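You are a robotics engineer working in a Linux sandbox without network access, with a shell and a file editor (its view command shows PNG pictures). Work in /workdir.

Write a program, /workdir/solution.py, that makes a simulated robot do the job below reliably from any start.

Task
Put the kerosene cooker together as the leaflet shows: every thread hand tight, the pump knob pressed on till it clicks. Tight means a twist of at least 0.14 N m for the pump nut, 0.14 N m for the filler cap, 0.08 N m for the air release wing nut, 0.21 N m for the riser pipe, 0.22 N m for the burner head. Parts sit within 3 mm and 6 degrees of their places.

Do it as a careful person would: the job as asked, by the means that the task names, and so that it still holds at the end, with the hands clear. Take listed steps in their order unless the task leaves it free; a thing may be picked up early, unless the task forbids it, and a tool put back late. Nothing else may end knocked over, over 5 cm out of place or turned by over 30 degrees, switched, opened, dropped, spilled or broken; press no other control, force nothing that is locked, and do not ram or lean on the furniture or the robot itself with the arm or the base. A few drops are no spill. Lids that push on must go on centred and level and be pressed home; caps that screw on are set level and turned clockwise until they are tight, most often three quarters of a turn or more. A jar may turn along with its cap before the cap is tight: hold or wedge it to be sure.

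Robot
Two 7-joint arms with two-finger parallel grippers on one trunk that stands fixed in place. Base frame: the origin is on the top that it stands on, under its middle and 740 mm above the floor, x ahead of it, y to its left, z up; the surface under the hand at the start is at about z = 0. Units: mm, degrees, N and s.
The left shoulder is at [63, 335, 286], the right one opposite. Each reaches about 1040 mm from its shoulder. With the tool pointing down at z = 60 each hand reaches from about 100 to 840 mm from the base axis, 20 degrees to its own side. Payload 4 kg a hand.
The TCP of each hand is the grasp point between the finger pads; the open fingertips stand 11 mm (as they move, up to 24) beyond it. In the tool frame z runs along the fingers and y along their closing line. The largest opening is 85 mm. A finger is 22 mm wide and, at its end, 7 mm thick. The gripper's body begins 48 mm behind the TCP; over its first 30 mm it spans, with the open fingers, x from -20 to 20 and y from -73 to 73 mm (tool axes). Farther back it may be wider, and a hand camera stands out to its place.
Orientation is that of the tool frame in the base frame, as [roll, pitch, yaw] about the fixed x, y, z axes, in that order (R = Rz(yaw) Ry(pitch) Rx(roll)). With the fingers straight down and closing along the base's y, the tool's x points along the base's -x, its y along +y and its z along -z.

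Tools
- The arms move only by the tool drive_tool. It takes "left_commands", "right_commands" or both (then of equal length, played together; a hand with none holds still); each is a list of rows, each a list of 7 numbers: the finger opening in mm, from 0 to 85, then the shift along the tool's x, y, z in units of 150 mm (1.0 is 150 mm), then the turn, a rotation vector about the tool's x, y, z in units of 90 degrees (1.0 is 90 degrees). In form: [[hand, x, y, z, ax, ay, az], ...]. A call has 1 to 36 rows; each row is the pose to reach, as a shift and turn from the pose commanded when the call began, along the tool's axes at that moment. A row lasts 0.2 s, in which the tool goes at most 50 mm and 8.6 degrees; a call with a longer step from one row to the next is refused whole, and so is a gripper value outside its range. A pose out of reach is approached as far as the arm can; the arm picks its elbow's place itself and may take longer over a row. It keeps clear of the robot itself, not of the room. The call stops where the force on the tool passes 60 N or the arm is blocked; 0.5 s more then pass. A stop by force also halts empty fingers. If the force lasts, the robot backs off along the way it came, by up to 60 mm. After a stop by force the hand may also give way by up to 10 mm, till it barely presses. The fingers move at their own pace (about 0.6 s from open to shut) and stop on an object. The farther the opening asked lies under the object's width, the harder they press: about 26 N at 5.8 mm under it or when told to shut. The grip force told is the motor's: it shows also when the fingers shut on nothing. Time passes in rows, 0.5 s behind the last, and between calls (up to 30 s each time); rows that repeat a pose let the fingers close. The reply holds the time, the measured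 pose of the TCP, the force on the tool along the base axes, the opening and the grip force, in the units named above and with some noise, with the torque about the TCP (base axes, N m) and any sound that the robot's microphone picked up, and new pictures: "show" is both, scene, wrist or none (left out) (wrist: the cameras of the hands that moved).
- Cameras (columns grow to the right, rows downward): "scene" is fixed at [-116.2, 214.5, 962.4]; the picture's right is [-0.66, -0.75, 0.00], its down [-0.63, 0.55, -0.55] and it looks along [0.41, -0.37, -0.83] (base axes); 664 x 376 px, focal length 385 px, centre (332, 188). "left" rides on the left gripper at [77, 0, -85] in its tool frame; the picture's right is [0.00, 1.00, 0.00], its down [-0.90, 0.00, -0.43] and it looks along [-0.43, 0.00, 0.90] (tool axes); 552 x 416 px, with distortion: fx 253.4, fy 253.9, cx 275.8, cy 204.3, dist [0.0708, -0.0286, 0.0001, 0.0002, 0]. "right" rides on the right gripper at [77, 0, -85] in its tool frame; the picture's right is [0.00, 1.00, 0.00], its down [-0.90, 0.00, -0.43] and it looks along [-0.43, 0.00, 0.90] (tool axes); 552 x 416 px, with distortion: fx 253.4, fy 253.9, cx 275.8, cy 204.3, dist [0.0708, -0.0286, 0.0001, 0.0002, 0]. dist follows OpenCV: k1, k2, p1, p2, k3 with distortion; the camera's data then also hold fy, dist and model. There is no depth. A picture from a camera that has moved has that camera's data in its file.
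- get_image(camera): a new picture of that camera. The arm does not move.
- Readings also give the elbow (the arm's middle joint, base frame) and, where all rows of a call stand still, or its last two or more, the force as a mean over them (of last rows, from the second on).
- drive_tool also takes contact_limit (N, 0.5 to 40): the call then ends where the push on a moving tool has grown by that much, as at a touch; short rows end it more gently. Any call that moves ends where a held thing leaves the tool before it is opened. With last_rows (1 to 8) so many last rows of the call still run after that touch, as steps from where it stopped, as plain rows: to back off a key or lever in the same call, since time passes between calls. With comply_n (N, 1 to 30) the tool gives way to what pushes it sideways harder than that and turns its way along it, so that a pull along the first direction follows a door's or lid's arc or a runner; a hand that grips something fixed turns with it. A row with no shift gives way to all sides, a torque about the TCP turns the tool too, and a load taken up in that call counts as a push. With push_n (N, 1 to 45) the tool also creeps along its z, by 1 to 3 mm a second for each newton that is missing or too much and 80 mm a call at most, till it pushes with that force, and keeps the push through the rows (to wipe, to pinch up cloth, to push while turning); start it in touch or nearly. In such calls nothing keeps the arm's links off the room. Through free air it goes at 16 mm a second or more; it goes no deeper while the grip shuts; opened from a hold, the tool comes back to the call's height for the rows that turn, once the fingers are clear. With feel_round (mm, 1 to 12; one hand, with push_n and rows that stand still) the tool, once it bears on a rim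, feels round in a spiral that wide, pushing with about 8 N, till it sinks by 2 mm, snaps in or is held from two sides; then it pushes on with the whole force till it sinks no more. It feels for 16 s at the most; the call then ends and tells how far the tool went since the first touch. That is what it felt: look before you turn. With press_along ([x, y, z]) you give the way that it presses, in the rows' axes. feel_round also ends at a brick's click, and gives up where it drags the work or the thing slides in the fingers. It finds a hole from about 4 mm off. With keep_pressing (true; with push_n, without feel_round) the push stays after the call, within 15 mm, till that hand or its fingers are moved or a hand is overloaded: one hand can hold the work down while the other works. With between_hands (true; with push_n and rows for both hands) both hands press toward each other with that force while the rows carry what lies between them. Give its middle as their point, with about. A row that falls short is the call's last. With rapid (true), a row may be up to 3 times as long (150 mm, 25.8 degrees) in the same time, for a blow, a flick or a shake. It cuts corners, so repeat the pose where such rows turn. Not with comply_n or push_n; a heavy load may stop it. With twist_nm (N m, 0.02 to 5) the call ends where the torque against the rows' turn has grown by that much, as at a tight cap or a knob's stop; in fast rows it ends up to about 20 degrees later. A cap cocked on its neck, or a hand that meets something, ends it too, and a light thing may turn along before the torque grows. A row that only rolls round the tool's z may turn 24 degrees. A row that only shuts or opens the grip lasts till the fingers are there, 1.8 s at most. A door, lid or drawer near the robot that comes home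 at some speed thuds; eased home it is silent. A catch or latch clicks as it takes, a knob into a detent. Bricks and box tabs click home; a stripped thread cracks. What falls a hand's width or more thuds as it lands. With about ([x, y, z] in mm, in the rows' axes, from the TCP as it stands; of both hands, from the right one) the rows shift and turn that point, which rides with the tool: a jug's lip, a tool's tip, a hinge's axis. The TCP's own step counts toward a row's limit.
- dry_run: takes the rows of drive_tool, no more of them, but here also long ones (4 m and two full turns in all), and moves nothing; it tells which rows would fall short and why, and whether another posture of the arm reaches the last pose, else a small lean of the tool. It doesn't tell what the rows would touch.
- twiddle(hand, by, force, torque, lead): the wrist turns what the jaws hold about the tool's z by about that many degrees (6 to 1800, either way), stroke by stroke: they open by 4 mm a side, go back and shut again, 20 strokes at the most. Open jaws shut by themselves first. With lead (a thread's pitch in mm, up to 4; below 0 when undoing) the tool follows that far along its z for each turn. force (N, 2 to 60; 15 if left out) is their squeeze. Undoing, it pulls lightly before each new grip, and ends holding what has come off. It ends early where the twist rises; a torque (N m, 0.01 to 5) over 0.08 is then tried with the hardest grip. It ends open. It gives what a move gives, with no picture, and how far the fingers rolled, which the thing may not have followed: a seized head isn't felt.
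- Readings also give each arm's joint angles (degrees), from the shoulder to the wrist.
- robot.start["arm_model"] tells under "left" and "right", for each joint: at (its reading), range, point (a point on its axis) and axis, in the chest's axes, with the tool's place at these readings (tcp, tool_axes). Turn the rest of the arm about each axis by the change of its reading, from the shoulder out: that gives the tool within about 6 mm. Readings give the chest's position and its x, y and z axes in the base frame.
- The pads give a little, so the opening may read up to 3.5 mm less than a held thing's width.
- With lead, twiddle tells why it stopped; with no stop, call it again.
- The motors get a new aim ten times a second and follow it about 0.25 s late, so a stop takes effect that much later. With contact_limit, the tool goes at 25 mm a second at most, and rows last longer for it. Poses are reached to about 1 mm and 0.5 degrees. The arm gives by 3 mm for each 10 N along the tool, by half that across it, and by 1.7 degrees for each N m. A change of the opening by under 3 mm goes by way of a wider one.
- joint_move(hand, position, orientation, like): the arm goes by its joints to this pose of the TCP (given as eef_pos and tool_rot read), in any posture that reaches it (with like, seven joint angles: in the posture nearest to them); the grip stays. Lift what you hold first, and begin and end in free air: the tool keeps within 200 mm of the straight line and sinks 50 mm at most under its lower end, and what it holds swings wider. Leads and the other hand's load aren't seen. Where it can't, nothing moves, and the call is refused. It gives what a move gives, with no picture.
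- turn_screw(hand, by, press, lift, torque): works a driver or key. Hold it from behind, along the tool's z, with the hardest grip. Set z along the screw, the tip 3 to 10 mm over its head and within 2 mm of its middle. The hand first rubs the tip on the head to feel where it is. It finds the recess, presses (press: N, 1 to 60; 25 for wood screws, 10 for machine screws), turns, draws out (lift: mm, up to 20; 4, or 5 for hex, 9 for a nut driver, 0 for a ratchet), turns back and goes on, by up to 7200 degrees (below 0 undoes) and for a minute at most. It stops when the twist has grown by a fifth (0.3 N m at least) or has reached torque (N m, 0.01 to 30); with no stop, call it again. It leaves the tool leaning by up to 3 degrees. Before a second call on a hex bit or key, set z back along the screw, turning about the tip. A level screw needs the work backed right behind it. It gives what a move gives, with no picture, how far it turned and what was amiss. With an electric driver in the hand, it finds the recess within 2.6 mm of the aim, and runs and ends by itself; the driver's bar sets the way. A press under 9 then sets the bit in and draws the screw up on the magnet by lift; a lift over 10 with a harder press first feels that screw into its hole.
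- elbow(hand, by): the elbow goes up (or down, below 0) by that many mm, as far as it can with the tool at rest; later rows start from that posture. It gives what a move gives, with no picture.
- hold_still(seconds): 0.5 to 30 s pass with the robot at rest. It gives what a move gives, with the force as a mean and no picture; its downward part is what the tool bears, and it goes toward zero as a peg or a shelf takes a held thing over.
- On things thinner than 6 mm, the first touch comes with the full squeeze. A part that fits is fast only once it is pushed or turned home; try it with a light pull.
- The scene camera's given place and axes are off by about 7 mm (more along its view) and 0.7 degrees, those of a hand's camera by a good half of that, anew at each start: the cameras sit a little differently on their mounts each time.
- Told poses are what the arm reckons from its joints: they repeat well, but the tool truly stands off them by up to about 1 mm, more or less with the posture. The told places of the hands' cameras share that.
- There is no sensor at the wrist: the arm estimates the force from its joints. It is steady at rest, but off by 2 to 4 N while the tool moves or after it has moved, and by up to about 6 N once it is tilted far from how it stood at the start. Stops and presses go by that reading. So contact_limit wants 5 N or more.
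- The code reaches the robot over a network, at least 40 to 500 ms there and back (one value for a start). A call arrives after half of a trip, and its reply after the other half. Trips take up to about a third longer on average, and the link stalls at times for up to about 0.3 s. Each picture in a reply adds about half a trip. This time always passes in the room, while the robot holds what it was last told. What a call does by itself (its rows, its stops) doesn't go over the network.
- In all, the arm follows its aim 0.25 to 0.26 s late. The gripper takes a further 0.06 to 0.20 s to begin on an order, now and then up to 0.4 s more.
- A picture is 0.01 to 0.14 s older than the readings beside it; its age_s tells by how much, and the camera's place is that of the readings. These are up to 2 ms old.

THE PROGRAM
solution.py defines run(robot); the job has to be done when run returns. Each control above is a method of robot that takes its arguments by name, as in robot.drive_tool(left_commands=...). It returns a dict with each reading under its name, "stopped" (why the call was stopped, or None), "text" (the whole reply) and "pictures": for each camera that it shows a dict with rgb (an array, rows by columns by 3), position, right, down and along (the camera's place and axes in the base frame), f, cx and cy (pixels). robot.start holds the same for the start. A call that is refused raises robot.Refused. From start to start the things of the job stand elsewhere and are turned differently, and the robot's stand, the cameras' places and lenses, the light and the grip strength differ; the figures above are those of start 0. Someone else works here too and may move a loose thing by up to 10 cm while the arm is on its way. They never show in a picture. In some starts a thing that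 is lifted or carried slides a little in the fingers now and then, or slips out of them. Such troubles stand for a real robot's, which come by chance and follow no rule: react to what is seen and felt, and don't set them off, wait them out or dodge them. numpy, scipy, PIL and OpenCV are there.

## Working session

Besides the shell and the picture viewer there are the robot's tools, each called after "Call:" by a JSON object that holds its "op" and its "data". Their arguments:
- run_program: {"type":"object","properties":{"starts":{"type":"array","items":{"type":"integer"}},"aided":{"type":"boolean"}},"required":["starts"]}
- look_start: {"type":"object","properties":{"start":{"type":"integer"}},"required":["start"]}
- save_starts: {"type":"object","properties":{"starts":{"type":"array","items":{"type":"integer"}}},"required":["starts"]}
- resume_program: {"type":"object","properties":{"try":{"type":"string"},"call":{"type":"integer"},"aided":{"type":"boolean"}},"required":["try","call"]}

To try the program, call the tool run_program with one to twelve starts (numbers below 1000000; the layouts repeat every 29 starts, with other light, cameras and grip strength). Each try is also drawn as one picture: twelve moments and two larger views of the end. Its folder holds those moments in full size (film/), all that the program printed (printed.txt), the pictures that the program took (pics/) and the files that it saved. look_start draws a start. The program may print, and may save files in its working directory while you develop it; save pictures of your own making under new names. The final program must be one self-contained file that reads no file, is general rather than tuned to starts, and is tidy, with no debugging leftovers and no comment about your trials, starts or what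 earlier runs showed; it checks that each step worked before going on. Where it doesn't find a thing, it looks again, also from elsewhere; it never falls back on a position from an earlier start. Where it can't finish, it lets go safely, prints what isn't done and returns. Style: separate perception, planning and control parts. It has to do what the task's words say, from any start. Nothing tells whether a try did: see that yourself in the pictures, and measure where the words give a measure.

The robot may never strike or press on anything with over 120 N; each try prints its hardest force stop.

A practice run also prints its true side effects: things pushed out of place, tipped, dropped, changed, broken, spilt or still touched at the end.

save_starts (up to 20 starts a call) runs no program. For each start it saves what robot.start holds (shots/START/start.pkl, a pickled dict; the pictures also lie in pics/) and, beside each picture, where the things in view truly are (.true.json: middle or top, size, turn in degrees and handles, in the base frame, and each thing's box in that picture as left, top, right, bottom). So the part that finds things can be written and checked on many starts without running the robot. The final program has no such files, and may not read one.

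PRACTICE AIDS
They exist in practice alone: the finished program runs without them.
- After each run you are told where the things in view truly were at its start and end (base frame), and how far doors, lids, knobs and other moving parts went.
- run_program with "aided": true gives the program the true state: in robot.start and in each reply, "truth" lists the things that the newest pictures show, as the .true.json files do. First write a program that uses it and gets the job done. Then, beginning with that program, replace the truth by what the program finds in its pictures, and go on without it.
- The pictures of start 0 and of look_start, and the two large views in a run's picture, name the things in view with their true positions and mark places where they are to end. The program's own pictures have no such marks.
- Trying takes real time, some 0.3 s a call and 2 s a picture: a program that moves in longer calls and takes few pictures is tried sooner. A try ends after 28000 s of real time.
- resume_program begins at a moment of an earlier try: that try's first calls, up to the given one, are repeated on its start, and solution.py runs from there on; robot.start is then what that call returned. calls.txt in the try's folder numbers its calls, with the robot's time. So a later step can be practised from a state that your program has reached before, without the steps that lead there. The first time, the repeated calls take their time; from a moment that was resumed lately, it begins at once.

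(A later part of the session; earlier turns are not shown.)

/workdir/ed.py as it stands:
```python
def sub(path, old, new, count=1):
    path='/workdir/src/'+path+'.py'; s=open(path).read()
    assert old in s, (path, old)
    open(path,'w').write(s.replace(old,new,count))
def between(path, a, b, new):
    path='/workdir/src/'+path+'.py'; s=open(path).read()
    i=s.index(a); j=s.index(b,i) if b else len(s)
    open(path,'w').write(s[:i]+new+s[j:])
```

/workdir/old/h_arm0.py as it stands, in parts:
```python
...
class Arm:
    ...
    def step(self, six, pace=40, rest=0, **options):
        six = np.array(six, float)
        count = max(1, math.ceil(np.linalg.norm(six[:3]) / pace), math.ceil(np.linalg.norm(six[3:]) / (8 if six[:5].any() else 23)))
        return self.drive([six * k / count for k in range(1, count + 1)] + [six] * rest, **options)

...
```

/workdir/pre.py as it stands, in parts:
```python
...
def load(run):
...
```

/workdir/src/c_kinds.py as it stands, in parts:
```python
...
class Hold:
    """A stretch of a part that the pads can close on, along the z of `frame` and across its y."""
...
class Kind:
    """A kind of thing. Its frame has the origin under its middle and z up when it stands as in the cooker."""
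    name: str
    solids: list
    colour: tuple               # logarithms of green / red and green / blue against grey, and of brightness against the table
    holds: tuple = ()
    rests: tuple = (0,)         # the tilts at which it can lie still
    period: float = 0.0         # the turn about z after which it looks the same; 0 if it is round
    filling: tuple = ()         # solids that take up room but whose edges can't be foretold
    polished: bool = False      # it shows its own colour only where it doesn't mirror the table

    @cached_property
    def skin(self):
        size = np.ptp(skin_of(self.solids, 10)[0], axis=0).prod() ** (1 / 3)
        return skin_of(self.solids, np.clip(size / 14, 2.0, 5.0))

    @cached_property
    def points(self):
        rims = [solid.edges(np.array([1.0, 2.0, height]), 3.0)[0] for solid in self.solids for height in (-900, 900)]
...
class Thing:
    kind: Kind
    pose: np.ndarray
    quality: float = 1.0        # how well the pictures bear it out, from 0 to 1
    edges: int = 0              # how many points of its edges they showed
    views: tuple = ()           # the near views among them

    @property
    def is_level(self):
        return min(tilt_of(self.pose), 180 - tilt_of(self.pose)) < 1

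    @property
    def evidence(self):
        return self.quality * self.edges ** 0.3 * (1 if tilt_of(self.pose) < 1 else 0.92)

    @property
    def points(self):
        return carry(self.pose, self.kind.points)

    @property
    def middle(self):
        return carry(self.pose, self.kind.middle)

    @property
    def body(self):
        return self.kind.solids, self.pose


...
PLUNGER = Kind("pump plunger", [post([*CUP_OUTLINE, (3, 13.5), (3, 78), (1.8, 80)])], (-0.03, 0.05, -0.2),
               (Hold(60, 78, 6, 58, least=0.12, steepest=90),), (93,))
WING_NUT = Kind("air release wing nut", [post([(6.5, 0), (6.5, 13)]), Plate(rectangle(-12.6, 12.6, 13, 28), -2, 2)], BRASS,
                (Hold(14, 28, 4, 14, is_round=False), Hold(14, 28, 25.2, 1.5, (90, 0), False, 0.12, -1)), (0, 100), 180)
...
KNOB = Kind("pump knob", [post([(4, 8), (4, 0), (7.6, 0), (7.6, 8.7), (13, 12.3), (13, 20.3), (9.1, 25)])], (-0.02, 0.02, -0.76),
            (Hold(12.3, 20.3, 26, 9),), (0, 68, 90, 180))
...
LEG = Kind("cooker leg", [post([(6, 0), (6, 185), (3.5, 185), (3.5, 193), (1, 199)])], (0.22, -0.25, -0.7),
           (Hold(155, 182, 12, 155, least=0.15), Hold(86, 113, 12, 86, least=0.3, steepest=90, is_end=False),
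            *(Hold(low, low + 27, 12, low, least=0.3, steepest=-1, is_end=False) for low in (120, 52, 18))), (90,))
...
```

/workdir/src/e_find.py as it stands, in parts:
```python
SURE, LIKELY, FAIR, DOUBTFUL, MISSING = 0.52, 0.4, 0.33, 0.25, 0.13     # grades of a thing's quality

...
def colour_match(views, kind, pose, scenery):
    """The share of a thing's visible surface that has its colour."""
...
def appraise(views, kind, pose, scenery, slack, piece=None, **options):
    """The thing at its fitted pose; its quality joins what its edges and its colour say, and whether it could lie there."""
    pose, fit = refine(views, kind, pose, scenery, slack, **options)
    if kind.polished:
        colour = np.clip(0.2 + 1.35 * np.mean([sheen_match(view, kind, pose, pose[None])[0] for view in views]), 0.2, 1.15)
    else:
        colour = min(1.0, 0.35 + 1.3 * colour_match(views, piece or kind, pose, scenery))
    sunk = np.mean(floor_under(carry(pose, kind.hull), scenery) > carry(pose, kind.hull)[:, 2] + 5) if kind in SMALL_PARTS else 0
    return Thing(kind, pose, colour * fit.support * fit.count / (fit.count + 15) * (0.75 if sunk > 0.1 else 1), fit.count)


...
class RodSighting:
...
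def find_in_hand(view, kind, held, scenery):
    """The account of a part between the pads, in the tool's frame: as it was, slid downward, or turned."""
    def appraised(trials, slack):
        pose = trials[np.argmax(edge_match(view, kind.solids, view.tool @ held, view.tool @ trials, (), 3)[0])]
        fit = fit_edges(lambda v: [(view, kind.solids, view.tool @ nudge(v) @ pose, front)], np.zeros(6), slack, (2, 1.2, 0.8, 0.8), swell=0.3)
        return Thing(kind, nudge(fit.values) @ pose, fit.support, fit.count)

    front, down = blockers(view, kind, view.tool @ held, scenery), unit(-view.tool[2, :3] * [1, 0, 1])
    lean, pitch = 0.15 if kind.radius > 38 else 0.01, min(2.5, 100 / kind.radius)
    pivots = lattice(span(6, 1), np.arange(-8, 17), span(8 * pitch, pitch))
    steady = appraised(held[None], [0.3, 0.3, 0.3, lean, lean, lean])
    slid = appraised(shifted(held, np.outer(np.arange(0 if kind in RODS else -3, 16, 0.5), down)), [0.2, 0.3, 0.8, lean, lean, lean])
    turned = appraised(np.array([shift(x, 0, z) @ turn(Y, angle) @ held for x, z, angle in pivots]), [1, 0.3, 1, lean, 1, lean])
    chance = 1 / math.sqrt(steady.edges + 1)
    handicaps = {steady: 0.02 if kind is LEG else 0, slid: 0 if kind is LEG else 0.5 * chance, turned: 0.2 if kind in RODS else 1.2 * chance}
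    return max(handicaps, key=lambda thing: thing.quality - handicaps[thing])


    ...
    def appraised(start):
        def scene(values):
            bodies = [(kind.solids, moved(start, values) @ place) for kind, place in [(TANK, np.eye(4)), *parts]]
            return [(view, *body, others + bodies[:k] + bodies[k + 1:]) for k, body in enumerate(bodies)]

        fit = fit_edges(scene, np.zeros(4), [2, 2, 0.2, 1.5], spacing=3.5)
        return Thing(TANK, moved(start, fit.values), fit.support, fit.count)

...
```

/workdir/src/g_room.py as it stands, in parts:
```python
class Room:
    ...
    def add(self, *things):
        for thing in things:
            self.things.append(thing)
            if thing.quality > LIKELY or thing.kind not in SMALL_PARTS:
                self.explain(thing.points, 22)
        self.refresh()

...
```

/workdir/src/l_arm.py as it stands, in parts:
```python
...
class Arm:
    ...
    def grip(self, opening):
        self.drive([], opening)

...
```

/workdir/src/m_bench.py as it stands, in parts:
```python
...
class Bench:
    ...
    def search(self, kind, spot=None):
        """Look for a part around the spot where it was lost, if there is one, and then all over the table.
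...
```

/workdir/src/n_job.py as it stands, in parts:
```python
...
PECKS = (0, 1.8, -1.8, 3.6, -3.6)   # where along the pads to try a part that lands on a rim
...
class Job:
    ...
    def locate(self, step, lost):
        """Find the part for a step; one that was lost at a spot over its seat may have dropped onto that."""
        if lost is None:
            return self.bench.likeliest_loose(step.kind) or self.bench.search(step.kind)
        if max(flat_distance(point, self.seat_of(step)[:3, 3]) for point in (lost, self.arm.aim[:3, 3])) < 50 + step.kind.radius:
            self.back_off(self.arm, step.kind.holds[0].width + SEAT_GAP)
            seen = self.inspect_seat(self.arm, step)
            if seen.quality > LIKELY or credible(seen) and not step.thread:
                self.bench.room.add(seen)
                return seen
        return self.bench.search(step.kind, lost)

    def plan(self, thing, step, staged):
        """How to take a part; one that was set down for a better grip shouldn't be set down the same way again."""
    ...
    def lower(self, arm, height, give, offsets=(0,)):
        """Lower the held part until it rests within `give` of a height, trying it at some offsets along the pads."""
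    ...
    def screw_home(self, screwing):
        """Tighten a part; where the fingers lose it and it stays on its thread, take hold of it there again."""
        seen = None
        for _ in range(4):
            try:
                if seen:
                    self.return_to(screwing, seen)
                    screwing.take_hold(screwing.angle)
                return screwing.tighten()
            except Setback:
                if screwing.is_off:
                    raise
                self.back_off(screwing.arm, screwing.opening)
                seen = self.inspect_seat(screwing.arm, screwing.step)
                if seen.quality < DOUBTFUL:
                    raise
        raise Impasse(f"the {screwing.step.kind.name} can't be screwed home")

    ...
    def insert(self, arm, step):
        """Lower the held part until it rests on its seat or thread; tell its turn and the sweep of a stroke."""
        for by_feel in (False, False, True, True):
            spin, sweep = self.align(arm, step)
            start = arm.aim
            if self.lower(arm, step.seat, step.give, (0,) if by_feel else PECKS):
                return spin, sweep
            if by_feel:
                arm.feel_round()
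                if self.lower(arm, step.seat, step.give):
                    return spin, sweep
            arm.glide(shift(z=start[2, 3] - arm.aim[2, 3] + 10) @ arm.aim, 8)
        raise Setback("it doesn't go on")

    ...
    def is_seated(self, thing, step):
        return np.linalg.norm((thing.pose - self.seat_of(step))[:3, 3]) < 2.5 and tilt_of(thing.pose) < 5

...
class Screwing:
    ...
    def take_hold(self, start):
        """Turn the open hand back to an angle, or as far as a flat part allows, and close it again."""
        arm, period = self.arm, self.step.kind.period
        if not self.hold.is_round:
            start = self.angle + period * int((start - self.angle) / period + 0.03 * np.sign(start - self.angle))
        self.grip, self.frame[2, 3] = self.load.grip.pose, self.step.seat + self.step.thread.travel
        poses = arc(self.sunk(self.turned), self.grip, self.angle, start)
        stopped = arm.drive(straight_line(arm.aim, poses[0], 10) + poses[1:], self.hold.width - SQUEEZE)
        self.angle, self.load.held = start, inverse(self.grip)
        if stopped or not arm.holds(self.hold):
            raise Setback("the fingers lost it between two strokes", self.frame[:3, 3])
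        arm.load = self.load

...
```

View /workdir/runs/024_start76/film.png

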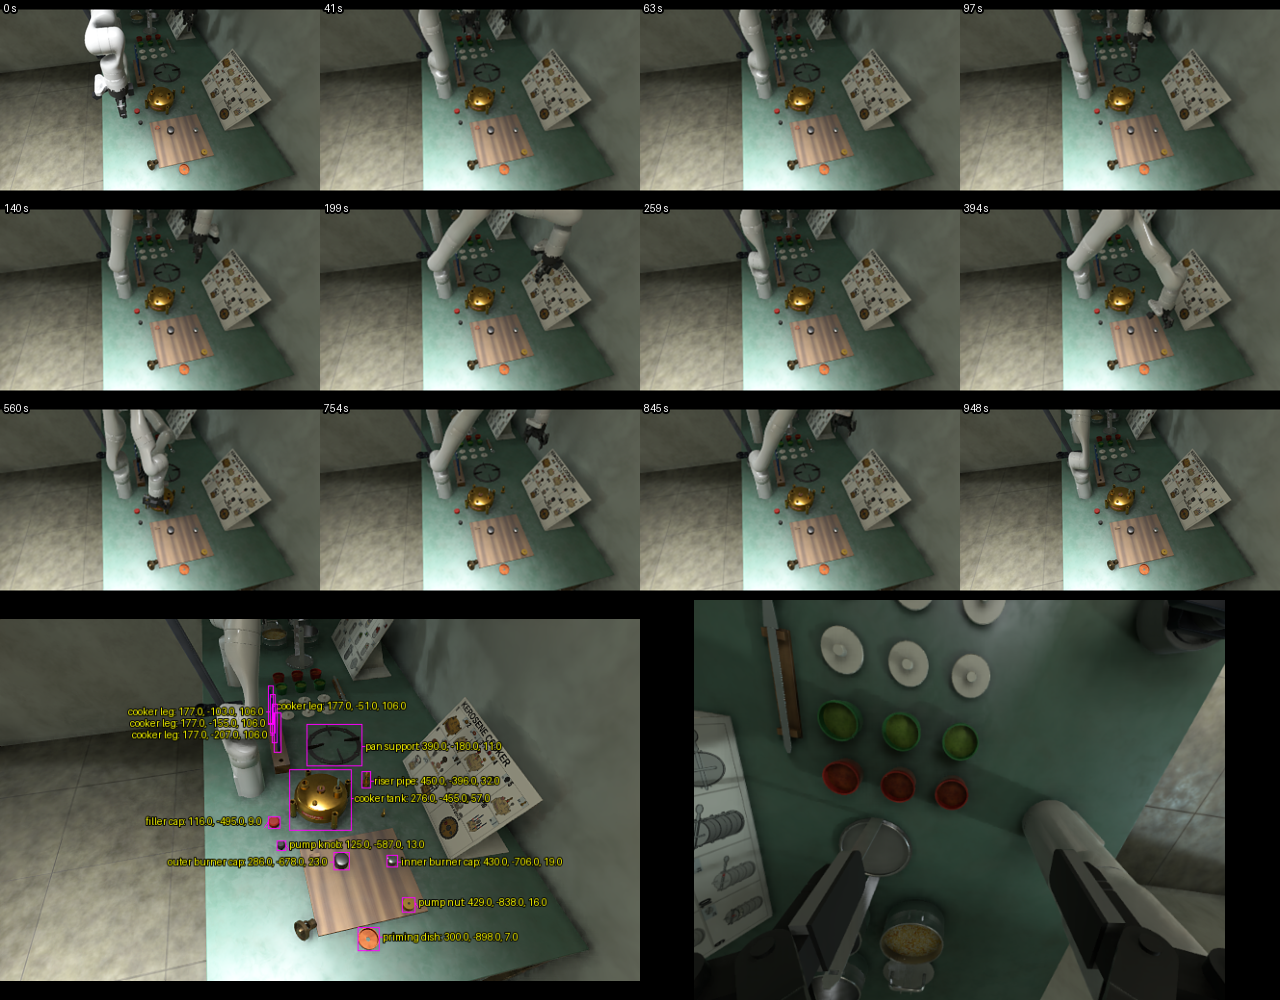

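```bash
cd /workdir && cat src/a_head.py src/c_hand.py src/e_calib.py src/f_kin.py src/g_room.py
```

```text
"""Assemble the kerosene cooker of the leaflet with a two-armed robot."""
import copy
import itertools
import math
from dataclasses import dataclass, field
from functools import cached_property, lru_cache

import cv2
import numpy as np
from scipy import ndimage
from scipy.spatial import ConvexHull, cKDTree
from scipy.spatial.distance import cdist
from scipy.spatial.transform import Rotation

# =============================================================================
# Geometry (mm and degrees; a pose is a 4 x 4 matrix)
# =============================================================================

X, Y, Z = np.eye(3)


def unit(v):
    v = np.asarray(v, float)
    return v / np.maximum(np.linalg.norm(v, axis=-1, keepdims=True), 1e-9)


def pose_of(position=(0, 0, 0), axes=np.eye(3)):
    pose = np.eye(4)
    pose[:3, :3], pose[:3, 3] = axes, position
    return pose


def shift(x=0.0, y=0.0, z=0.0):
    return pose_of((x, y, z))


def turn(axis, degrees=1.0):
    return pose_of(axes=Rotation.from_rotvec(np.multiply(axis, math.radians(degrees))).as_matrix())


def inverse(pose):
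    return pose_of(-pose[:3, :3].T @ pose[:3, 3], pose[:3, :3].T)


def carry(pose, points):
    return np.asarray(points, float) @ pose[:3, :3].T + pose[:3, 3]


def spread(poses, points):
    """The points as each of the poses carries them."""
    return points @ poses[:, :3, :3].transpose(0, 2, 1) + poses[:, None, :3, 3]


def nudge(six):
    """The pose for a shift and a rotation vector."""
    return shift(*six[:3]) @ turn(six[3:])


def rotation_vector(pose):
    return Rotation.from_matrix(pose[:3, :3]).as_rotvec(degrees=True)


def unwrapped(vectors):
    """Rotation vectors, each lengthened by whole turns so that it continues the one before."""
    chain = [np.zeros(3)]
    for vector in vectors:
        chain.append(min((vector + 360 * k * unit(vector) for k in (0, -1, 1)), key=lambda v: np.linalg.norm(v - chain[-1])))
    return np.array(chain[1:])


def angle_between(a, b):
    return math.degrees(math.acos(np.clip(unit(a) @ unit(b), -1, 1)))


def tilt_of(pose):
    return angle_between(pose[:3, 2], Z)


def heading(v):
    return math.degrees(math.atan2(v[1], v[0]))


def bearing(degrees):
    return np.array([math.cos(math.radians(degrees)), math.sin(math.radians(degrees)), 0.0])


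def wrapped(degrees, period=360.0):
    return (degrees + period / 2) % period - period / 2


def flat_distance(a, b):
    return math.hypot(a[0] - b[0], a[1] - b[1])


def pose_gap(a, b, reach):
    """How far apart two poses are, counting a turn by how far it moves points at some distance from their origin."""
    return np.linalg.norm((a - b)[:3, 3]) + reach * math.radians(np.linalg.norm(rotation_vector(inverse(a) @ b)))


def lattice(*axes):
    return np.stack(np.meshgrid(*axes, indexing="ij"), -1).reshape(-1, len(axes))


def span(reach, step):
    return np.arange(-int(reach / step), int(reach / step) + 1) * float(step)


def shifted(pose, offsets):
    poses = np.tile(pose, (len(offsets), 1, 1))
    poses[:, :3, 3] += offsets
    return poses


def beads(corners, spacing=25):
    """Points strung along a chain of straight lines."""
    return np.concatenate([np.linspace(a, b, 2 + int(np.linalg.norm(np.subtract(b, a)) / spacing))
                           for a, b in itertools.pairwise(corners)])


def fingertip(width):
    """How far the fingertips stand beyond the tool's centre at an opening."""
    return 24.2 - 57.15 + math.sqrt(57.15 ** 2 - (width / 2 - 5) ** 2)


def both_sides(outline, depth):
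    return [Plate(outline, -depth, depth, turn(Z, side)) for side in (90, -90)]


def pads(width):
    tip = fingertip(width)
    return both_sides(rectangle(width / 2 + 0.15, width / 2 + 6.8, tip - 37.1, tip), 10.85)


def fingers(width):
    """The fingers, their links and the palm, in the tool's frame."""
    y, tip, wide = width / 2, fingertip(width), 62 + width / 8
    return (both_sides([(y, tip - 38), (y + 14, tip - 38), (y + 12, tip - 14), (y + 7, tip), (y, tip)], 11)
            + both_sides([(5, -78), (wide, -78), (wide, -62), (y + 31, tip - 46), (y + 13, tip - 35), (y + 1, tip - 38)], 20)
            + [Plate(rectangle(-20, 20, -78, -48), -38, 38)])


WRIST = [Plate([47 * bearing(45 * k + 22.5)[:2] for k in range(8)], 78, 340, turn(X, -90)),
         Plate(rectangle(-54, 100, -130, -76), -19, 19), Plate(rectangle(30, 76, -172, -128), -48, 48)]


@lru_cache(maxsize=None)
def hand_solids(width):
    return fingers(width) + WRIST


@lru_cache(maxsize=None)
def hand_points(width):
    """Points all over the hand, with its camera and wrist."""
    return np.concatenate([skin_of(hand_solids(width), 24)[0], *(plate.corners for plate in hand_solids(width))])


def hand_down(position, camera_side):
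    """The tool's pose with the fingers down and the camera on the side of that bearing."""
    return shift(*position) @ turn(Z, camera_side) @ turn(X, 180)


def remounted(view, change, pose):
    """Where a body would have to be for the view to show it as a camera moved by `change` does."""
    return view.pose @ inverse(change) @ inverse(view.pose) @ pose


def calibrate_on_pads(views):
    """Correct the mount of a hand's camera from pictures of its own finger pads."""
    lens, offsets = views[0].lens, lattice(*[span(14, 1.5)] * 3)
    match = sum(edge_match(view, pads(view.width), view.tool, shifted(view.tool, -offsets @ view.tool[:3, :3].T), (), 6)[0]
                for view in views)
    lens.mount = shift(*offsets[np.argmax(match)]) @ lens.mount
    fit = fit_edges(lambda v: [(view, pads(view.width), remounted(view, nudge(v), view.tool), ()) for view in views],
                    np.zeros(6), [2, 2, 2, 0.3, 0.3, 0.3], (3, 2, 1.5, 1, 0.8, 0.8))
    lens.mount = lens.mount @ nudge(fit.values)


def calibrate_on_tank(views, tank, scenery):
    """Correct the mount of a hand's camera from views all around the tank; tell the tank's pose."""
    def moved(values):
        return tank @ shift(*values[:2]) @ turn(Z, values[2])

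    fit = fit_edges(lambda v: [(view, TANK.solids, remounted(view, nudge(v[3:]), moved(v)), blockers(view, TANK, tank, scenery)) for view in views],
                    np.zeros(9), [3, 3, 2, 1.5, 1.5, 1.5, 0.5, 0.5, 0.5], (5, 4, 3, 2, 1.5, 1, 0.8, 0.8))
    views[0].lens.mount = views[0].lens.mount @ nudge(fit.values[3:])
    return moved(fit.values)


class Linkage:
    """The kinematics of one arm: a shoulder, an elbow and a wrist, with the elbow kept on top."""

    MARGINS = np.array([5, 5, 5, 5, 8, 4, 8])

    def __init__(self, model, chest):
        points, axes = np.array(model["point"]) + chest, unit(model["axis"])
        tool = pose_of(np.array(model["tcp"]) + chest, Rotation.from_matrix(np.array(model["tool_axes"]).T).as_matrix())
        self.shoulder = np.array([*points[0, :2], points[1, 2]])
        self.foot = self.shoulder * [1, 1, 0]
        self.upper, self.fore = np.linalg.norm(points[3] - points[1]), np.linalg.norm(points[5] - points[3])
        self.hand = np.linalg.norm(tool[:3, 3] - points[5])
        self.low, self.high = np.array(model["range"]).T + np.outer([1, -1], self.MARGINS)
        self.signs, reached = np.zeros(7), np.eye(4)
        for k, (axis, angle) in enumerate(zip(axes, model["at"])):
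            own = Y if k % 2 else Z
            self.signs[k] = np.sign(axis @ reached[:3, :3] @ own)
            reached = reached @ turn(own, self.signs[k] * angle)
        self.flange = reached[:3, :3].T @ tool[:3, :3]

    def solve(self, pose):
        """The joint angles for a pose of the tool, or None."""
        reach = pose[:3, 3] - self.hand * pose[:3, 2] - self.shoulder
        span, out = np.linalg.norm(reach), math.hypot(reach[0], reach[1])
        bend = (span ** 2 - self.upper ** 2 - self.fore ** 2) / (2 * self.upper * self.fore)
        if abs(bend) > 0.97 or out < 90:
            return None
        bend, swing = math.acos(bend), math.atan2(reach[1], reach[0])
        lean = math.atan2(out, reach[2]) - math.atan2(self.fore * math.sin(bend), self.upper + self.fore * math.cos(bend))
        (c, s), (cp, sp) = (math.cos(swing), math.sin(swing)), (math.cos(lean + bend), math.sin(lean + bend))
        rest = np.array([[c * cp, s * cp, -sp], [-s, c, 0], [c * sp, s * sp, cp]]) @ pose[:3, :3] @ self.flange.T
        side = 1 if rest[0, 2] > -0.3 * abs(rest[1, 2]) else -1
        joints = self.signs * np.degrees([
            swing, lean, 0, bend, math.atan2(side * rest[1, 2], side * rest[0, 2]),
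            side * math.acos(np.clip(rest[2, 2], -1, 1)), math.atan2(side * rest[2, 1], -side * rest[2, 0])])
        return joints if (joints >= self.low).all() and (joints <= self.high).all() else None

    def bones(self, joints):
        """The shoulder, elbow and wrist, and the pose of the tool."""
        reached, points = pose_of(self.shoulder), []
        for k, (angle, length) in enumerate(zip(self.signs * joints, (0, self.upper, 0, self.fore, 0, self.hand, 0))):
            reached = reached @ turn(Y if k % 2 else Z, angle) @ shift(z=length)
            points.append(reached[:3, 3])
        return np.array(points[0:5:2]), reached @ pose_of(axes=self.flange)


class Room:
    """What stands in the hands' way: the things that are known, and the space that no picture shows to be free."""

    CELL, CORNER, SHAPE = 10.0, np.array([-500.0, -1250.0]), (165, 250)
    TALL, UNSEEN = 275.0, 700.0     # the heights to allow for on the table and beyond it

    def __init__(self, feet):
        self.cells = self.CORNER + self.CELL * lattice(*map(np.arange, self.SHAPE))
        self.ceiling = np.full(len(self.cells), self.UNSEEN)
        self.sightings = np.zeros(len(self.cells), int)
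        self.feet = np.array([*feet, (0, 0, 0)])
        self.explain(self.feet, 90)
        self.things = []
        self.refresh()

    def carve(self, view):
        """Wherever a line of sight reaches the bare table, the space above that line is free."""
        near = np.flatnonzero(np.linalg.norm(self.cells - view.eye[:2], axis=1) < 750)
        for level in (250, 200, 150, 100, 60, 30, 15, 0):
            if level < view.eye[2] - 60:
                free = near[sample(view.bare, view.project(np.c_[self.cells[near], np.full(len(near), level)])) > 250]
                self.ceiling[free] = np.minimum(self.ceiling[free], level)
                self.sightings[free] += level == 0
        under_hand = np.linalg.norm(self.cells - view.tool[:2, 3], axis=1) < 135
        self.ceiling[under_hand] = np.minimum(self.ceiling[under_hand], self.TALL)

    def explain(self, points, margin):
        """Take whatever hides the table near these points to be something known."""
        self.ceiling[cKDTree(points[:, :2]).query(self.cells, distance_upper_bound=margin)[0] < margin] = 0

    def add(self, *things):
        for thing in things:
            self.things.append(thing)
            if thing.quality > LIKELY or thing.kind not in SMALL_PARTS:
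                self.explain(thing.points, 22)
        self.refresh()

    def remove(self, *things):
        self.things = [thing for thing in self.things if thing not in things]
        self.refresh()

    def apart_from(self, thing):
        return [other for other in self.things if other is not thing]

    def refresh(self, without=None):
        """Gather the obstacles anew, leaving out the thing that is being handled."""
        self.cloud = np.concatenate([[(0, 0, -100)], *(thing.points for thing in self.apart_from(without))])
        self.cloud = self.cloud[np.abs(self.cloud[:, 2]) > 2]
        self.tree = cKDTree(self.cloud)
        self.inland = np.full(len(self.cells), -1.0)    # how far each cell lies inside the outline of the table
        table = ndimage.binary_opening((self.sightings > 1).reshape(self.SHAPE), iterations=2).ravel()
        if table.any():
            sides = ConvexHull(self.cells[table]).equations
            self.inland = -(self.cells @ sides[:, :2].T + sides[:, 2]).max(1)
        heights = np.minimum(self.ceiling, np.where(self.inland > 10, self.TALL, self.UNSEEN))
        self.heights = ndimage.maximum_filter(ndimage.minimum_filter(heights.reshape(self.SHAPE), 2), 3).ravel()

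    def index(self, points):
        index = np.round((np.asarray(points)[..., :2] - self.CORNER) / self.CELL).astype(int)
        return np.ravel_multi_index(tuple(index.T), self.SHAPE, mode="clip")

    def trespass(self, points):
        """How many of the points lie in space that isn't known to be free."""
        return int((points[:, 2] < self.heights[self.index(points)]).sum())

    def gaps(self, points, most):
        """How far each point is from the known things and the table."""
        return np.minimum(self.tree.query(points, distance_upper_bound=most)[0], np.clip(points[:, 2], 0, most))

    def clearance(self, tool, width):
        """The gap between the hand and the nearest known thing, up to 20 mm."""
        local = carry(inverse(tool), self.cloud)
        local = local[(np.abs(local[:, :2]) < 120).all(1) & (local[:, 2] < 45)]
        return min([20.0] + [plate.distance(local).min() for plate in hand_solids(width) if len(local)])

    def height_around(self, point, radius):
        return self.cloud[np.linalg.norm(self.cloud[:, :2] - point[:2], axis=1) < radius, 2].max(initial=0)

    def open_ground(self):
        """A test of whether a part not yet known might lie at a spot."""
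        tall = ndimage.binary_dilation(ndimage.binary_opening(self.heights.reshape(self.SHAPE) >= 150, np.ones((9, 9)))).ravel()
        taken = cKDTree(np.concatenate([self.feet, *(thing.points for thing in self.things if thing.kind not in (BOARD, STAND)
                                                     and thing.quality > LIKELY - 0.1 * (thing.kind not in SMALL_PARTS))])[:, :2])
        return lambda spot: (self.inland[self.index(spot)] > -15 and not tall[self.index(spot)] and taken.query(spot[:2])[0] > 5
                             and cdist([spot], self.feet).min() > 42)

    def elbow_room(self):
        """How far each cell is from anything on the table, from the board's edge and from the table's."""
        floor = floor_under(np.c_[self.cells, np.zeros(len(self.cells))], self.things).reshape(self.SHAPE)
        taken = (self.heights > 0) | (self.inland < 30) | (ndimage.morphological_gradient(floor, 2) > 0).ravel()
        taken[self.index(self.cloud[self.cloud[:, 2] > BOARD.height + 1])] = True
        taken |= cdist(self.cells, self.feet[:, :2]).min(1) < 90
        return self.CELL * ndimage.distance_transform_edt(~taken.reshape(self.SHAPE)).ravel()
```

```bash
cd /workdir && cat src/k_grasp.py; head -12 src/b_shapes.py; grep -n "^def \|^class \|^    def " src/b_shapes.py
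```

```text
LEANS = (0, *(side * lean for lean in (8, 16, 25, 35, 42, 50, 58, 75, 90, 122, 130, 138, 145, 165) for side in (-1, 1)), 180)
PICK_GAP, SEAT_GAP = 15.0, 7.0      # by how much the open fingers clear a part, on the table and on the cooker
STAND_OFFS = (120, 95, 70)          # how far from a part the hand stops to look at it
HOVER = 25.0                        # how far above its entry a part stops to be lined up


@dataclass(frozen=True, eq=False)
class Grip:
    hold: Hold
    pose: np.ndarray    # of the tool, in the part's frame
    merit: float        # the share of the hold that the pads cover well


@lru_cache(maxsize=None)
def grips(hold, lean):
    """The ways to close on a hold with the tool leaning from the part's axis by some degrees, the best first."""
    axes = turn(Y, lean) @ turn(X, 180)
    across, along = axes[:3, 0], axes[:3, 2]
    if abs(lean) < 60:
        ends = lattice(span(14, 2), [0], hold.floor + 11 * abs(across[2]) + np.arange(hold.high - hold.floor))
    else:
        ends = lattice(span(14, 1), [0], np.arange(hold.low - 6, hold.high + 6))
        ends = ends[ends[:, 0] * np.sign(along[0]) + 11 * abs(across[0]) < hold.width / 2 + 0.5]
    band = np.linspace(hold.low, hold.high, 13)[:, None] * Z - ends[:, None]
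    sideways, depth = band @ across, -band @ along
    cover = np.clip((11 - np.abs(sideways)) / 5, 0, 1) * np.clip(depth / 2.5, 0, 1) * (depth < 36)
    merits = cover.mean(1) - 0.01 * np.abs(sideways.mean(1)) - 0.001 * depth.mean(1)
    frame = turn(Z, hold.frame[0]) @ shift(y=hold.frame[1])
    return [Grip(hold, frame @ shift(*ends[k] - fingertip(hold.width) * along) @ axes, merits[k])
            for k in np.argsort(-merits) if merits[k] > hold.least and (hold.is_end or abs(lean) == 90)]


def turning_width(kind, hold):
    """How far apart the fingers must be to turn around a part."""
    return hold.width if hold.is_round else 2 * kind.hull[:, 0].max()


def squared_up(pose):
    """The same pose of a round part, turned about its axis so that its y is level."""
    up = pose[2, :3]
    return pose @ turn(Z, heading(up)) if math.hypot(up[0], up[1]) > 0.01 else pose


def turned_like(kind, pose, like):
    """The same pose of a part, turned about its axis to be as near as it can to another."""
    spin = heading(pose[:3, :3].T @ like[:3, 0])
    return pose @ turn(Z, spin - wrapped(spin, kind.period) if kind.period else spin)


@dataclass
class Plan:
    """How an arm takes a part and where it brings it: to its seat, or to a spot on the table for a better grip."""
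    cost: float
    linkage: Linkage
    grip: Grip
    part: np.ndarray            # the pose of the part, turned about its axis as the grip needs it
    spot: np.ndarray = None     # its pose on the table, if it doesn't go to its seat


class Planner:
    """Finds grips that fit both where a part lies and where it goes."""

    def __init__(self, room, linkages):
        self.room, self.linkages = room, linkages
        self.shunned = []   # the arms and poses of the tool with which an attempt has failed
        self.made_way = {}  # for each arm, points of the other in some postures in which that can wait
        self.outlooks = {}

    def stand_off(self, linkage, tool):
        return next(filter(None, (posture(linkage, tool @ shift(z=-back)) for back in STAND_OFFS)), None)

    def lift_needed(self, kind, part):
        """How far a part has to rise to clear what stands around it."""
        return max(60, self.room.height_around(part[:3, 3], kind.radius + 100) + 25 - carry(part, kind.hull)[:, 2].min())

    def stance(self, linkage, kind, part, grip, gap):
        """What speaks against a hand holding a part at a pose, coming or leaving; infinite if it can't."""
        room, tool, width = self.room, part @ grip.pose, min(85.0, grip.hold.width + gap)
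        hand, here = carry(tool, hand_points(width)), posture(linkage, tool)
        back = here and self.stand_off(linkage, tool)
        if not back or hand[:, 2].min() < 0.5 or hand[hand_points(width)[:, 2] < -20, 2].min() < 8:
            return math.inf
        clear, spare = math.inf, -math.inf
        for others in self.made_way[linkage]:
            spare = max(spare, min(robot_gap(linkage, end.joints, width, others) for end in (here, back))) if spare < 25 else spare
        for pose, opening in ((tool, width), (tool, grip.hold.width), (tool @ shift(z=-50), width)):
            clear = min(clear, room.clearance(pose, opening)) if clear > 0.5 and spare > -12 else 0
        if clear <= 0.5:
            return math.inf
        needed = self.lift_needed(kind, part)
        top = raised(linkage, tool, needed)
        short = needed - (top.pose[2, 3] - tool[2, 3] if top else 0)
        distrust = sum(1.5 * max(0.0, 1 - pose_gap(tool, pose, radius) / 400)
                       for arm, pose in self.shunned for radius in ((200, 0) if arm is linkage else (200,)))
        return (3 / (1 + clear) + max(0.0, 1 - spare / 25) + 0.1 * room.trespass(np.concatenate([hand, carry(back.pose, hand_points(width))]))
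                + short / 25 + (STAND_OFFS[0] - np.linalg.norm((back.pose - tool)[:3, 3])) / 50
                + abs(here.joints[6]) / 300 + 0.2 * (abs(here.joints[5]) < 15) + distrust)

    def picks(self, linkage, thing, hold, lean):
        """For each grip of that lean that can take the part: the cost, and the part's pose as the grip needs it."""
        kind, ways, best = thing.kind, grips(hold, lean), {}
        overhang = flat_distance(carry(thing.pose, (hold.low + hold.high) / 2 * Z), thing.middle)
        tips = np.array([carry(grip.pose, np.concatenate([pad.corners for pad in pads(hold.width)])) for grip in ways]).reshape(-1, 3)
        for spin in np.arange(0, 360, kind.period or 15) if ways else ():
            part = (thing.pose if kind.period else squared_up(thing.pose)) @ turn(Z, spin)
            points = carry(part, tips)
            fits = (points[:, 2] - floor_under(points, self.room.things)).reshape(len(ways), -1).min(1) > 0.9
            if fits.any():
                grip = ways[np.argmax(fits)]
                cost = self.stance(linkage, kind, part, grip, PICK_GAP) + 3 * (1 - grip.merit) + overhang / 15
                cost += abs((part @ grip.pose)[2, 1]) + max(0.0, tilt_of(part @ grip.pose @ turn(X, 180)) - 35) / 20
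                if cost < best.get(grip, (math.inf,))[0]:
                    best[grip] = cost, part
        return best

    def seating(self, linkage, grip, step, tank):
        """The cost of seating a part, its turn about its axis as it goes on, and the sweep of a screwing stroke."""
        kind, pitch = step.kind, 10 if step.thread else step.kind.period or 15
        seat = tank @ step.place @ shift(z=1 if step.thread else 2.5)
        gap = SEAT_GAP + (turning_width(kind, grip.hold) - grip.hold.width if step.thread else 0)
        spins = np.arange(0, 360, pitch)
        costs = np.array([self.stance(linkage, kind, seat @ turn(Z, spin), grip, gap) for spin in spins])
        hover = tank @ shift(*step.at, step.entry + HOVER + 5)
        starts = np.array([0 if posture(linkage, hover @ turn(Z, spin) @ grip.pose) else math.inf for spin in spins])
        if not step.thread:
            return (costs + starts).min(), spins[np.argmin(costs + starts)], 0
        best = math.inf, 0, 0
        for sweep in range(40, 241, pitch) if grip.hold.is_round else (kind.period,):
            worst = np.max([np.roll(costs, k) for k in range(sweep // pitch + 1)], axis=0) + starts + 100 / sweep
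            best = min(best, (worst.min(), spins[np.argmin(worst)], sweep))
        return best

    def spots(self, linkage, thing, finishers):
        """Open places on the table that this arm reaches with ease, and so does one that can seat the part."""
        cells = self.room.cells
        awkward = [np.maximum(0, np.abs(np.linalg.norm(cells - arm.foot[:2], axis=1) - 440) - 130) for arm in (linkage, *finishers)]
        room = self.room.elbow_room()
        worth = np.minimum(room, 80 + thing.kind.radius) - awkward[0] - np.min(awkward[1:], axis=0) - 0.02 * cdist(cells, [thing.middle[:2]])[:, 0]
        worth += 0.4 * np.minimum(0, cdist(cells, self.room.feet[:, :2]).min(1) - 280)
        worth[room < thing.kind.radius + 8] = -math.inf
        for _ in range(3):
            if worth.max() > -120:
                spot = cells[np.argmax(worth)]
                worth[np.linalg.norm(cells - spot, axis=1) < 90] = -math.inf
                yield spot

    def outlook(self, thing):
        """How much harder than usual it will be to take a lying part with a grip that can raise it."""
        key = thing.pose.round(1).tobytes()
        if key not in self.outlooks:
            lean = min(LEANS, key=lambda lean: abs(tilt_of(thing.pose) - 40 - lean))
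            costs = [cost for linkage, hold, side in itertools.product(self.linkages, thing.kind.holds, (1, -1)) if hold.steepest > 0
                     for cost, _ in self.picks(linkage, thing, hold, side * (lean if hold.is_end else 90)).values()]
            self.outlooks[key] = np.clip(min(costs, default=math.inf) - 4, 0, 15)
        return self.outlooks[key]

    def staging(self, linkage, grip, thing, tilts, spots):
        """The cost of setting a part down at one of some tilts, and its pose there."""
        kind, best = thing.kind, (math.inf, None)
        for tilt in tilts:
            lying = turn(grip.pose[:3, 1], tilt)
            slant = tilt_of(lying @ grip.pose @ turn(X, 180))
            for (rank, spot), spin in itertools.product(enumerate(spots), range(0, 360, 30)) if slant < 60 else ():
                axes = turn(Z, spin) @ lying
                cost = abs(tilt) / 30 + 0.2 * rank + max(0.0, slant - 35) / 20 + 2 * abs(axes[:2, 2] @ unit(spot - linkage.foot[:2]))
                if cost < best[0]:
                    part = settled(kind, shift(*spot) @ axes @ shift(*-kind.middle), self.room.things)
                    cost += self.stance(linkage, kind, part, grip, SEAT_GAP)
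                    if tilt and cost < best[0]:
                        cost += self.outlook(Thing(kind, part))
                    best = min(best, (cost, part), key=lambda entry: entry[0])
        return best

    def stowing(self, linkage, grip, kind, holes):
        """The cost of standing a rod in one of some holes, and its pose there."""
        parts = [shift(*hole) @ turn(Z, spin) for hole in holes for spin in range(0, 360, 15)]
        return min(((2 + self.stance(linkage, kind, part, grip, SEAT_GAP), part) for part in parts),
                   key=lambda entry: entry[0], default=(math.inf, None))

    def choose(self, thing, step, tank, most_tilt, last_used):
        """The best plan for a part, or None; it may be set down on the way at any tilt up to `most_tilt`."""
        self.room.refresh(without=thing)
        kind, self.outlooks = thing.kind, {}
        for linkage, other in itertools.permutations(self.linkages):
            self.made_way[linkage] = [skeleton(other, goal.joints)[0] for goal in parkings(self.room, other, linkage)[::7]] or [column(other)]
        seating = lru_cache(maxsize=None)(lambda linkage, grip: self.seating(linkage, grip, step, tank)[0])
        tilts = sorted({side * rest for rest in kind.rests for side in (1, -1) if rest <= most_tilt})
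        holes = free_holes(self.room.things) if kind in RODS and not in_rack(thing, self.room.things) else []

        @lru_cache(maxsize=None)
        def spots(linkage):
            able = ([arm for arm in self.linkages if seating(arm, grip) < math.inf] for lean in LEANS[:7] for grip in grips(kind.holds[0], lean)[:1])
            return list(self.spots(linkage, thing, next(filter(None, able), self.linkages)))

        best = Plan(math.inf, None, None, None)
        for lean, hold, linkage in itertools.product(LEANS, kind.holds, self.linkages):
            direct = abs(lean) / (2.5 if step.thread else 4 if 0 in tilts else 12) + 0.5 * (linkage is not last_used)
            if abs(lean) > hold.steepest or kind in SMALL_PARTS and 1 < tilt_of(thing.pose) < 45:
                direct = math.inf
            staged = 5 + abs(lean) / 40 if tilts or holes else math.inf
            if min(direct, staged) + 0.6 < best.cost and abs(abs(lean) - tilt_of(thing.pose)) < 62:
                for grip, (cost, part) in self.picks(linkage, thing, hold, lean).items():
                    if cost + direct < best.cost:
                        best = min(best, Plan(cost + direct + seating(linkage, grip), linkage, grip, part), key=lambda plan: plan.cost)
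                    if cost + staged < best.cost:
                        extra, spot = min(self.staging(linkage, grip, thing, tilts, spots(linkage)),
                                          self.stowing(linkage, grip, kind, holes if direct < math.inf else []), key=lambda entry: entry[0])
                        best = min(best, Plan(cost + staged + extra, linkage, grip, part, spot), key=lambda plan: plan.cost)
        self.room.refresh()
        return best if best.cost < math.inf else None
class Lathe:
    """A solid of revolution about an upright axis; its outline (radius, height) runs anticlockwise."""

    def __init__(self, outline, at=(0, 0)):
        self.at = np.array([*at, 0.0])
        self.a = np.array(outline, float)
        self.b = np.roll(self.a, -1, axis=0)
        self.normal = unit((self.b - self.a)[:, ::-1] * [1, -1])
        self.faces = np.flatnonzero(self.a[:, 0] + self.b[:, 0] > 0)

    def _points(self, radius, angle, height):
        return np.stack(np.broadcast_arrays(radius * np.cos(angle), radius * np.sin(angle), height), -1)
1:class Lathe:
4:    def __init__(self, outline, at=(0, 0)):
11:    def _points(self, radius, angle, height):
14:    def edges(self, eye, spacing):
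42:    def skin(self, spacing):
55:    def hides(self, points, eye):
76:class Plate:
79:    def __init__(self, outline, near, far, place=np.eye(4)):
89:    def edges(self, eye, spacing):
100:    def skin(self, spacing):
114:    def distance(self, points):
118:    def hides(self, points, eye):
125:def rectangle(x0, x1, z0, z1):
129:def post(outline, at=(0, 0)):
134:def skin_of(solids, spacing):
138:def hidden(points, eye, bodies):
```

```bash
cd /workdir && cat > st4.py <<'E'
import glob,re,collections,numpy as np
for f in sorted(glob.glob('runs/0[12][0-9]_*/log.txt')):
    kind=None; tl=None; forced=False; tank=None
    for l in open(f):
        m=re.search(r'== (.*) cpu',l)
        if m: kind=m.group(1)
        m=re.search(r'large tank q\S+ n\d+ \[(.*?)\]',l)
        if m: tank=np.array(list(map(float,m.group(1).split())))
        if 'probe 10' in l: tl=float(l.split()[0])
        if 'FORCED DROP' in l: forced=True
        m=re.search(r'slipped out of the fingers \[(.*?)\] (.*)',l)
        if m:
            p=np.array(list(map(float,m.group(1).split())))
            if not forced: print(f.split('/')[1],kind,'dt %.1f'%(float(l.split()[0])-tl),'z %.0f'%p[2],'from tank %.0f'%(np.hypot(*(p-tank)[:2]) if tank is not None else -1),m.group(2))
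            forced=False
E
python st4.py
```

```text
018_start3 air release wing nut dt 7.8 z 166 from tank 416 call<swing<follow<travel<set_down
019_start3 riser pipe dt 2.5 z 26 from tank 327 call<drive<glide<lift<take
019_start3 riser pipe dt 3.3 z 26 from tank 327 call<drive<glide<lift<take
019_start3 priming dish dt 2.9 z 30 from tank 251 call<drive<glide<lift<take
019_start4 air release wing nut dt 3.2 z 38 from tank 211 call<drive<glide<lift<take
019_start4 cooker leg dt 3.4 z 185 from tank 289 call<drive<glide<lift<take
019_start9 cooker leg dt 9.0 z 341 from tank 126 call<swing<follow<travel<align<insert<mount
019_start9 pan support dt 46.5 z 265 from tank 25 call<swing<follow<travel<align<insert<mount
020_start10 priming dish dt 5.1 z 24 from tank 147 call<drive<glide<lift<take
020_start2 pump plunger dt 4.8 z 88 from tank 314 call<drive<glide<lift<take
020_start2 burner head dt 4.9 z 54 from tank 205 call<drive<glide<lift<take
020_start7 inner burner cap dt 9.4 z 90 from tank 504 call<swing<follow<travel<approach<align<insert<mou
020_start7 inner burner cap dt 5.5 z 88 from tank 520 call<swing<follow<travel<approach<set_down
022_start32 air release wing nut dt 211.4 z 128 from tank 58 call<drive<stroke<tighten<mount
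022_start32 air release wing nut dt 5.2 z 119 from tank 41 call<drive<glide<lift<take
022_start36 pump plunger dt 4.9 z 87 from tank 321 call<drive<glide<lift<take
022_start36 cooker leg dt 10.5 z 431 from tank 137 call<swing<follow<travel<approach<align<insert<mou
022_start56 air release wing nut dt 11.4 z 98 from tank 247 call<swing<follow<travel<approach<align<insert<mou
024_start56 pump nut dt 13.8 z 179 from tank 296 call<swing<follow<travel<approach<align<insert<mou
024_start56 burner head dt 4.5 z 62 from tank 321 call<drive<glide<lift<take
024_start63 air release wing nut dt 8.2 z 99 from tank 377 call<swing<follow<travel<approach<align<insert<mou
024_start65 cooker leg dt 7.6 z 289 from tank 354 call<swing<follow<travel<approach<align<insert<mou
024_start84 inner burner cap dt 7.7 z 159 from tank 271 call<swing<follow<travel<approach<align<insert<mou
024_start86 air release wing nut dt 3.8 z 38 from tank 470 call<drive<glide<lift<take
024_start86 priming dish dt 5.1 z 24 from tank 215 call<drive<glide<lift<take
```

```bash
cd /workdir && cat > p30.py <<'E'
from ed import *
# in-hand
sub('e_find','''    steady = appraised(held[None], [0.3, 0.3, 0.3, lean, lean, lean])
''','''    steady = appraised(held[None], [0.3, 0.3, 0.3, lean, lean, lean])
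    if steady.edges < 30:
        return steady
''')
sub('e_find','''    """The account of a part between the pads, in the tool's frame: as it was, slid downward, or turned."""''',
'''    """The account of a part between the pads, in the tool's frame: as it was, slid downward, or turned.

    Where the fingers hide nearly all of it, these can't be told apart, and it is taken to be as it was."""''')
# colour of the steel rod
sub('e_find','''colour = min(1.0, 0.35 + 1.3 * colour_match(views, piece or kind, pose, scenery))''','''colour = min(1.0, 0.35 + 0.65 * colour_match(views, piece or kind, pose, scenery) / (piece or kind).plain)''')
sub('c_kinds','''    polished: bool = False      # it shows its own colour only where it doesn't mirror the table
''','''    plain: float = 0.5          # the share of it that shows its own colour in any light
    polished: bool = False      # it shows its own colour only where it doesn't mirror the table
''')
sub('c_kinds','''(Hold(60, 78, 6, 58, least=0.12, steepest=90),), (93,))''','''(Hold(60, 78, 6, 58, least=0.12, steepest=90),), (93,), plain=0.28)''')
# rest heights
between('c_kinds','''    @property
    def give(self):''','''

STEPS =''','''    @property
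    def rest(self):
        """Where the part comes to rest when it is merely lowered."""
        return self.seat + self.thread.travel if self.thread else self.seat

    @property
    def give(self):
        """How much higher than that it may seem to stop."""
        return {WING_NUT: 5, KNOB: 8.5, PLUNGER: 20, LEG: 20}.get(self.kind, 2 if self.thread else 4)
''')
sub('n_job','''self.lower(arm, step.seat, step.give, (0,) if by_feel else PECKS)''','''self.lower(arm, step.rest, step.give, (0,) if by_feel else PECKS)''')
sub('n_job','''self.lower(arm, step.seat, step.give):''','''self.lower(arm, step.rest, step.give):''')
sub('n_job','''self.load.grip.pose, self.step.seat + self.step.thread.travel''','''self.load.grip.pose, self.step.rest''')
# doubts on the seat
sub('n_job','''                self.bench.room.add(seen)
                return seen
''','''                self.bench.room.add(seen)
                return seen
            if seen.quality > FAINT and not step.needs_force and self.is_seated(seen, step):
                self.bench.doubts.append(seen)
''')
sub('e_find','''SURE, LIKELY, FAIR, DOUBTFUL, MISSING = 0.52, 0.4, 0.33, 0.25, 0.13 ''','''SURE, LIKELY, FAIR, DOUBTFUL, FAINT, MISSING = 0.52, 0.4, 0.33, 0.25, 0.19, 0.13 ''')
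sub('n_job','''        for _ in range(4):
            try:
                if seen:''','''        for least in (DOUBTFUL, DOUBTFUL, FAIR, LIKELY):
            try:
                if seen:''')
sub('n_job','''                if seen.quality < DOUBTFUL:
                    raise
''','''                if seen.quality < least:
                    raise
''')
E
cat ed.py; python p30.py; sed -n '/^class Step/,/^STEPS/p' src/c_kinds.py; awk 'length>140' src/*.py | wc -l; awk 'length>130' src/*.py | wc -l; awk 'length>120' src/*.py | wc -l; python -m pyflakes --version; python -m pycodestyle --version
```

```text
def sub(path, old, new, count=1):
    path='/workdir/src/'+path+'.py'; s=open(path).read()
    assert old in s, (path, old)
    open(path,'w').write(s.replace(old,new,count))
def between(path, a, b, new):
    path='/workdir/src/'+path+'.py'; s=open(path).read()
    i=s.index(a); j=s.index(b,i) if b else len(s)
    open(path,'w').write(s[:i]+new+s[j:])
class Step:
    """A step of the leaflet; heights are those of the part's foot over the table."""
    kind: Kind
    at: tuple
    entry: float        # clear above what it goes onto
    seat: float         # home
    thread: Thread = None

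    @property
    def place(self):
        return shift(*self.at, self.seat)

    @property
    def needs_force(self):
        return self.thread is not None or self.kind is KNOB

    @property
    def rest(self):
        """Where the part comes to rest when it is merely lowered."""
        return self.seat + self.thread.travel if self.thread else self.seat

    @property
    def give(self):
        """How much higher than that it may seem to stop."""
        return {WING_NUT: 5, KNOB: 8.5, PLUNGER: 20, LEG: 20}.get(self.kind, 2 if self.thread else 4)


STEPS = (Step(WASHER, (0, 0), 94, 86), Step(PLUNGER, PUMP_AT, 113, 78),
15
57
123
python3.13: No module named pyflakes
python3.13: No module named pycodestyle
```

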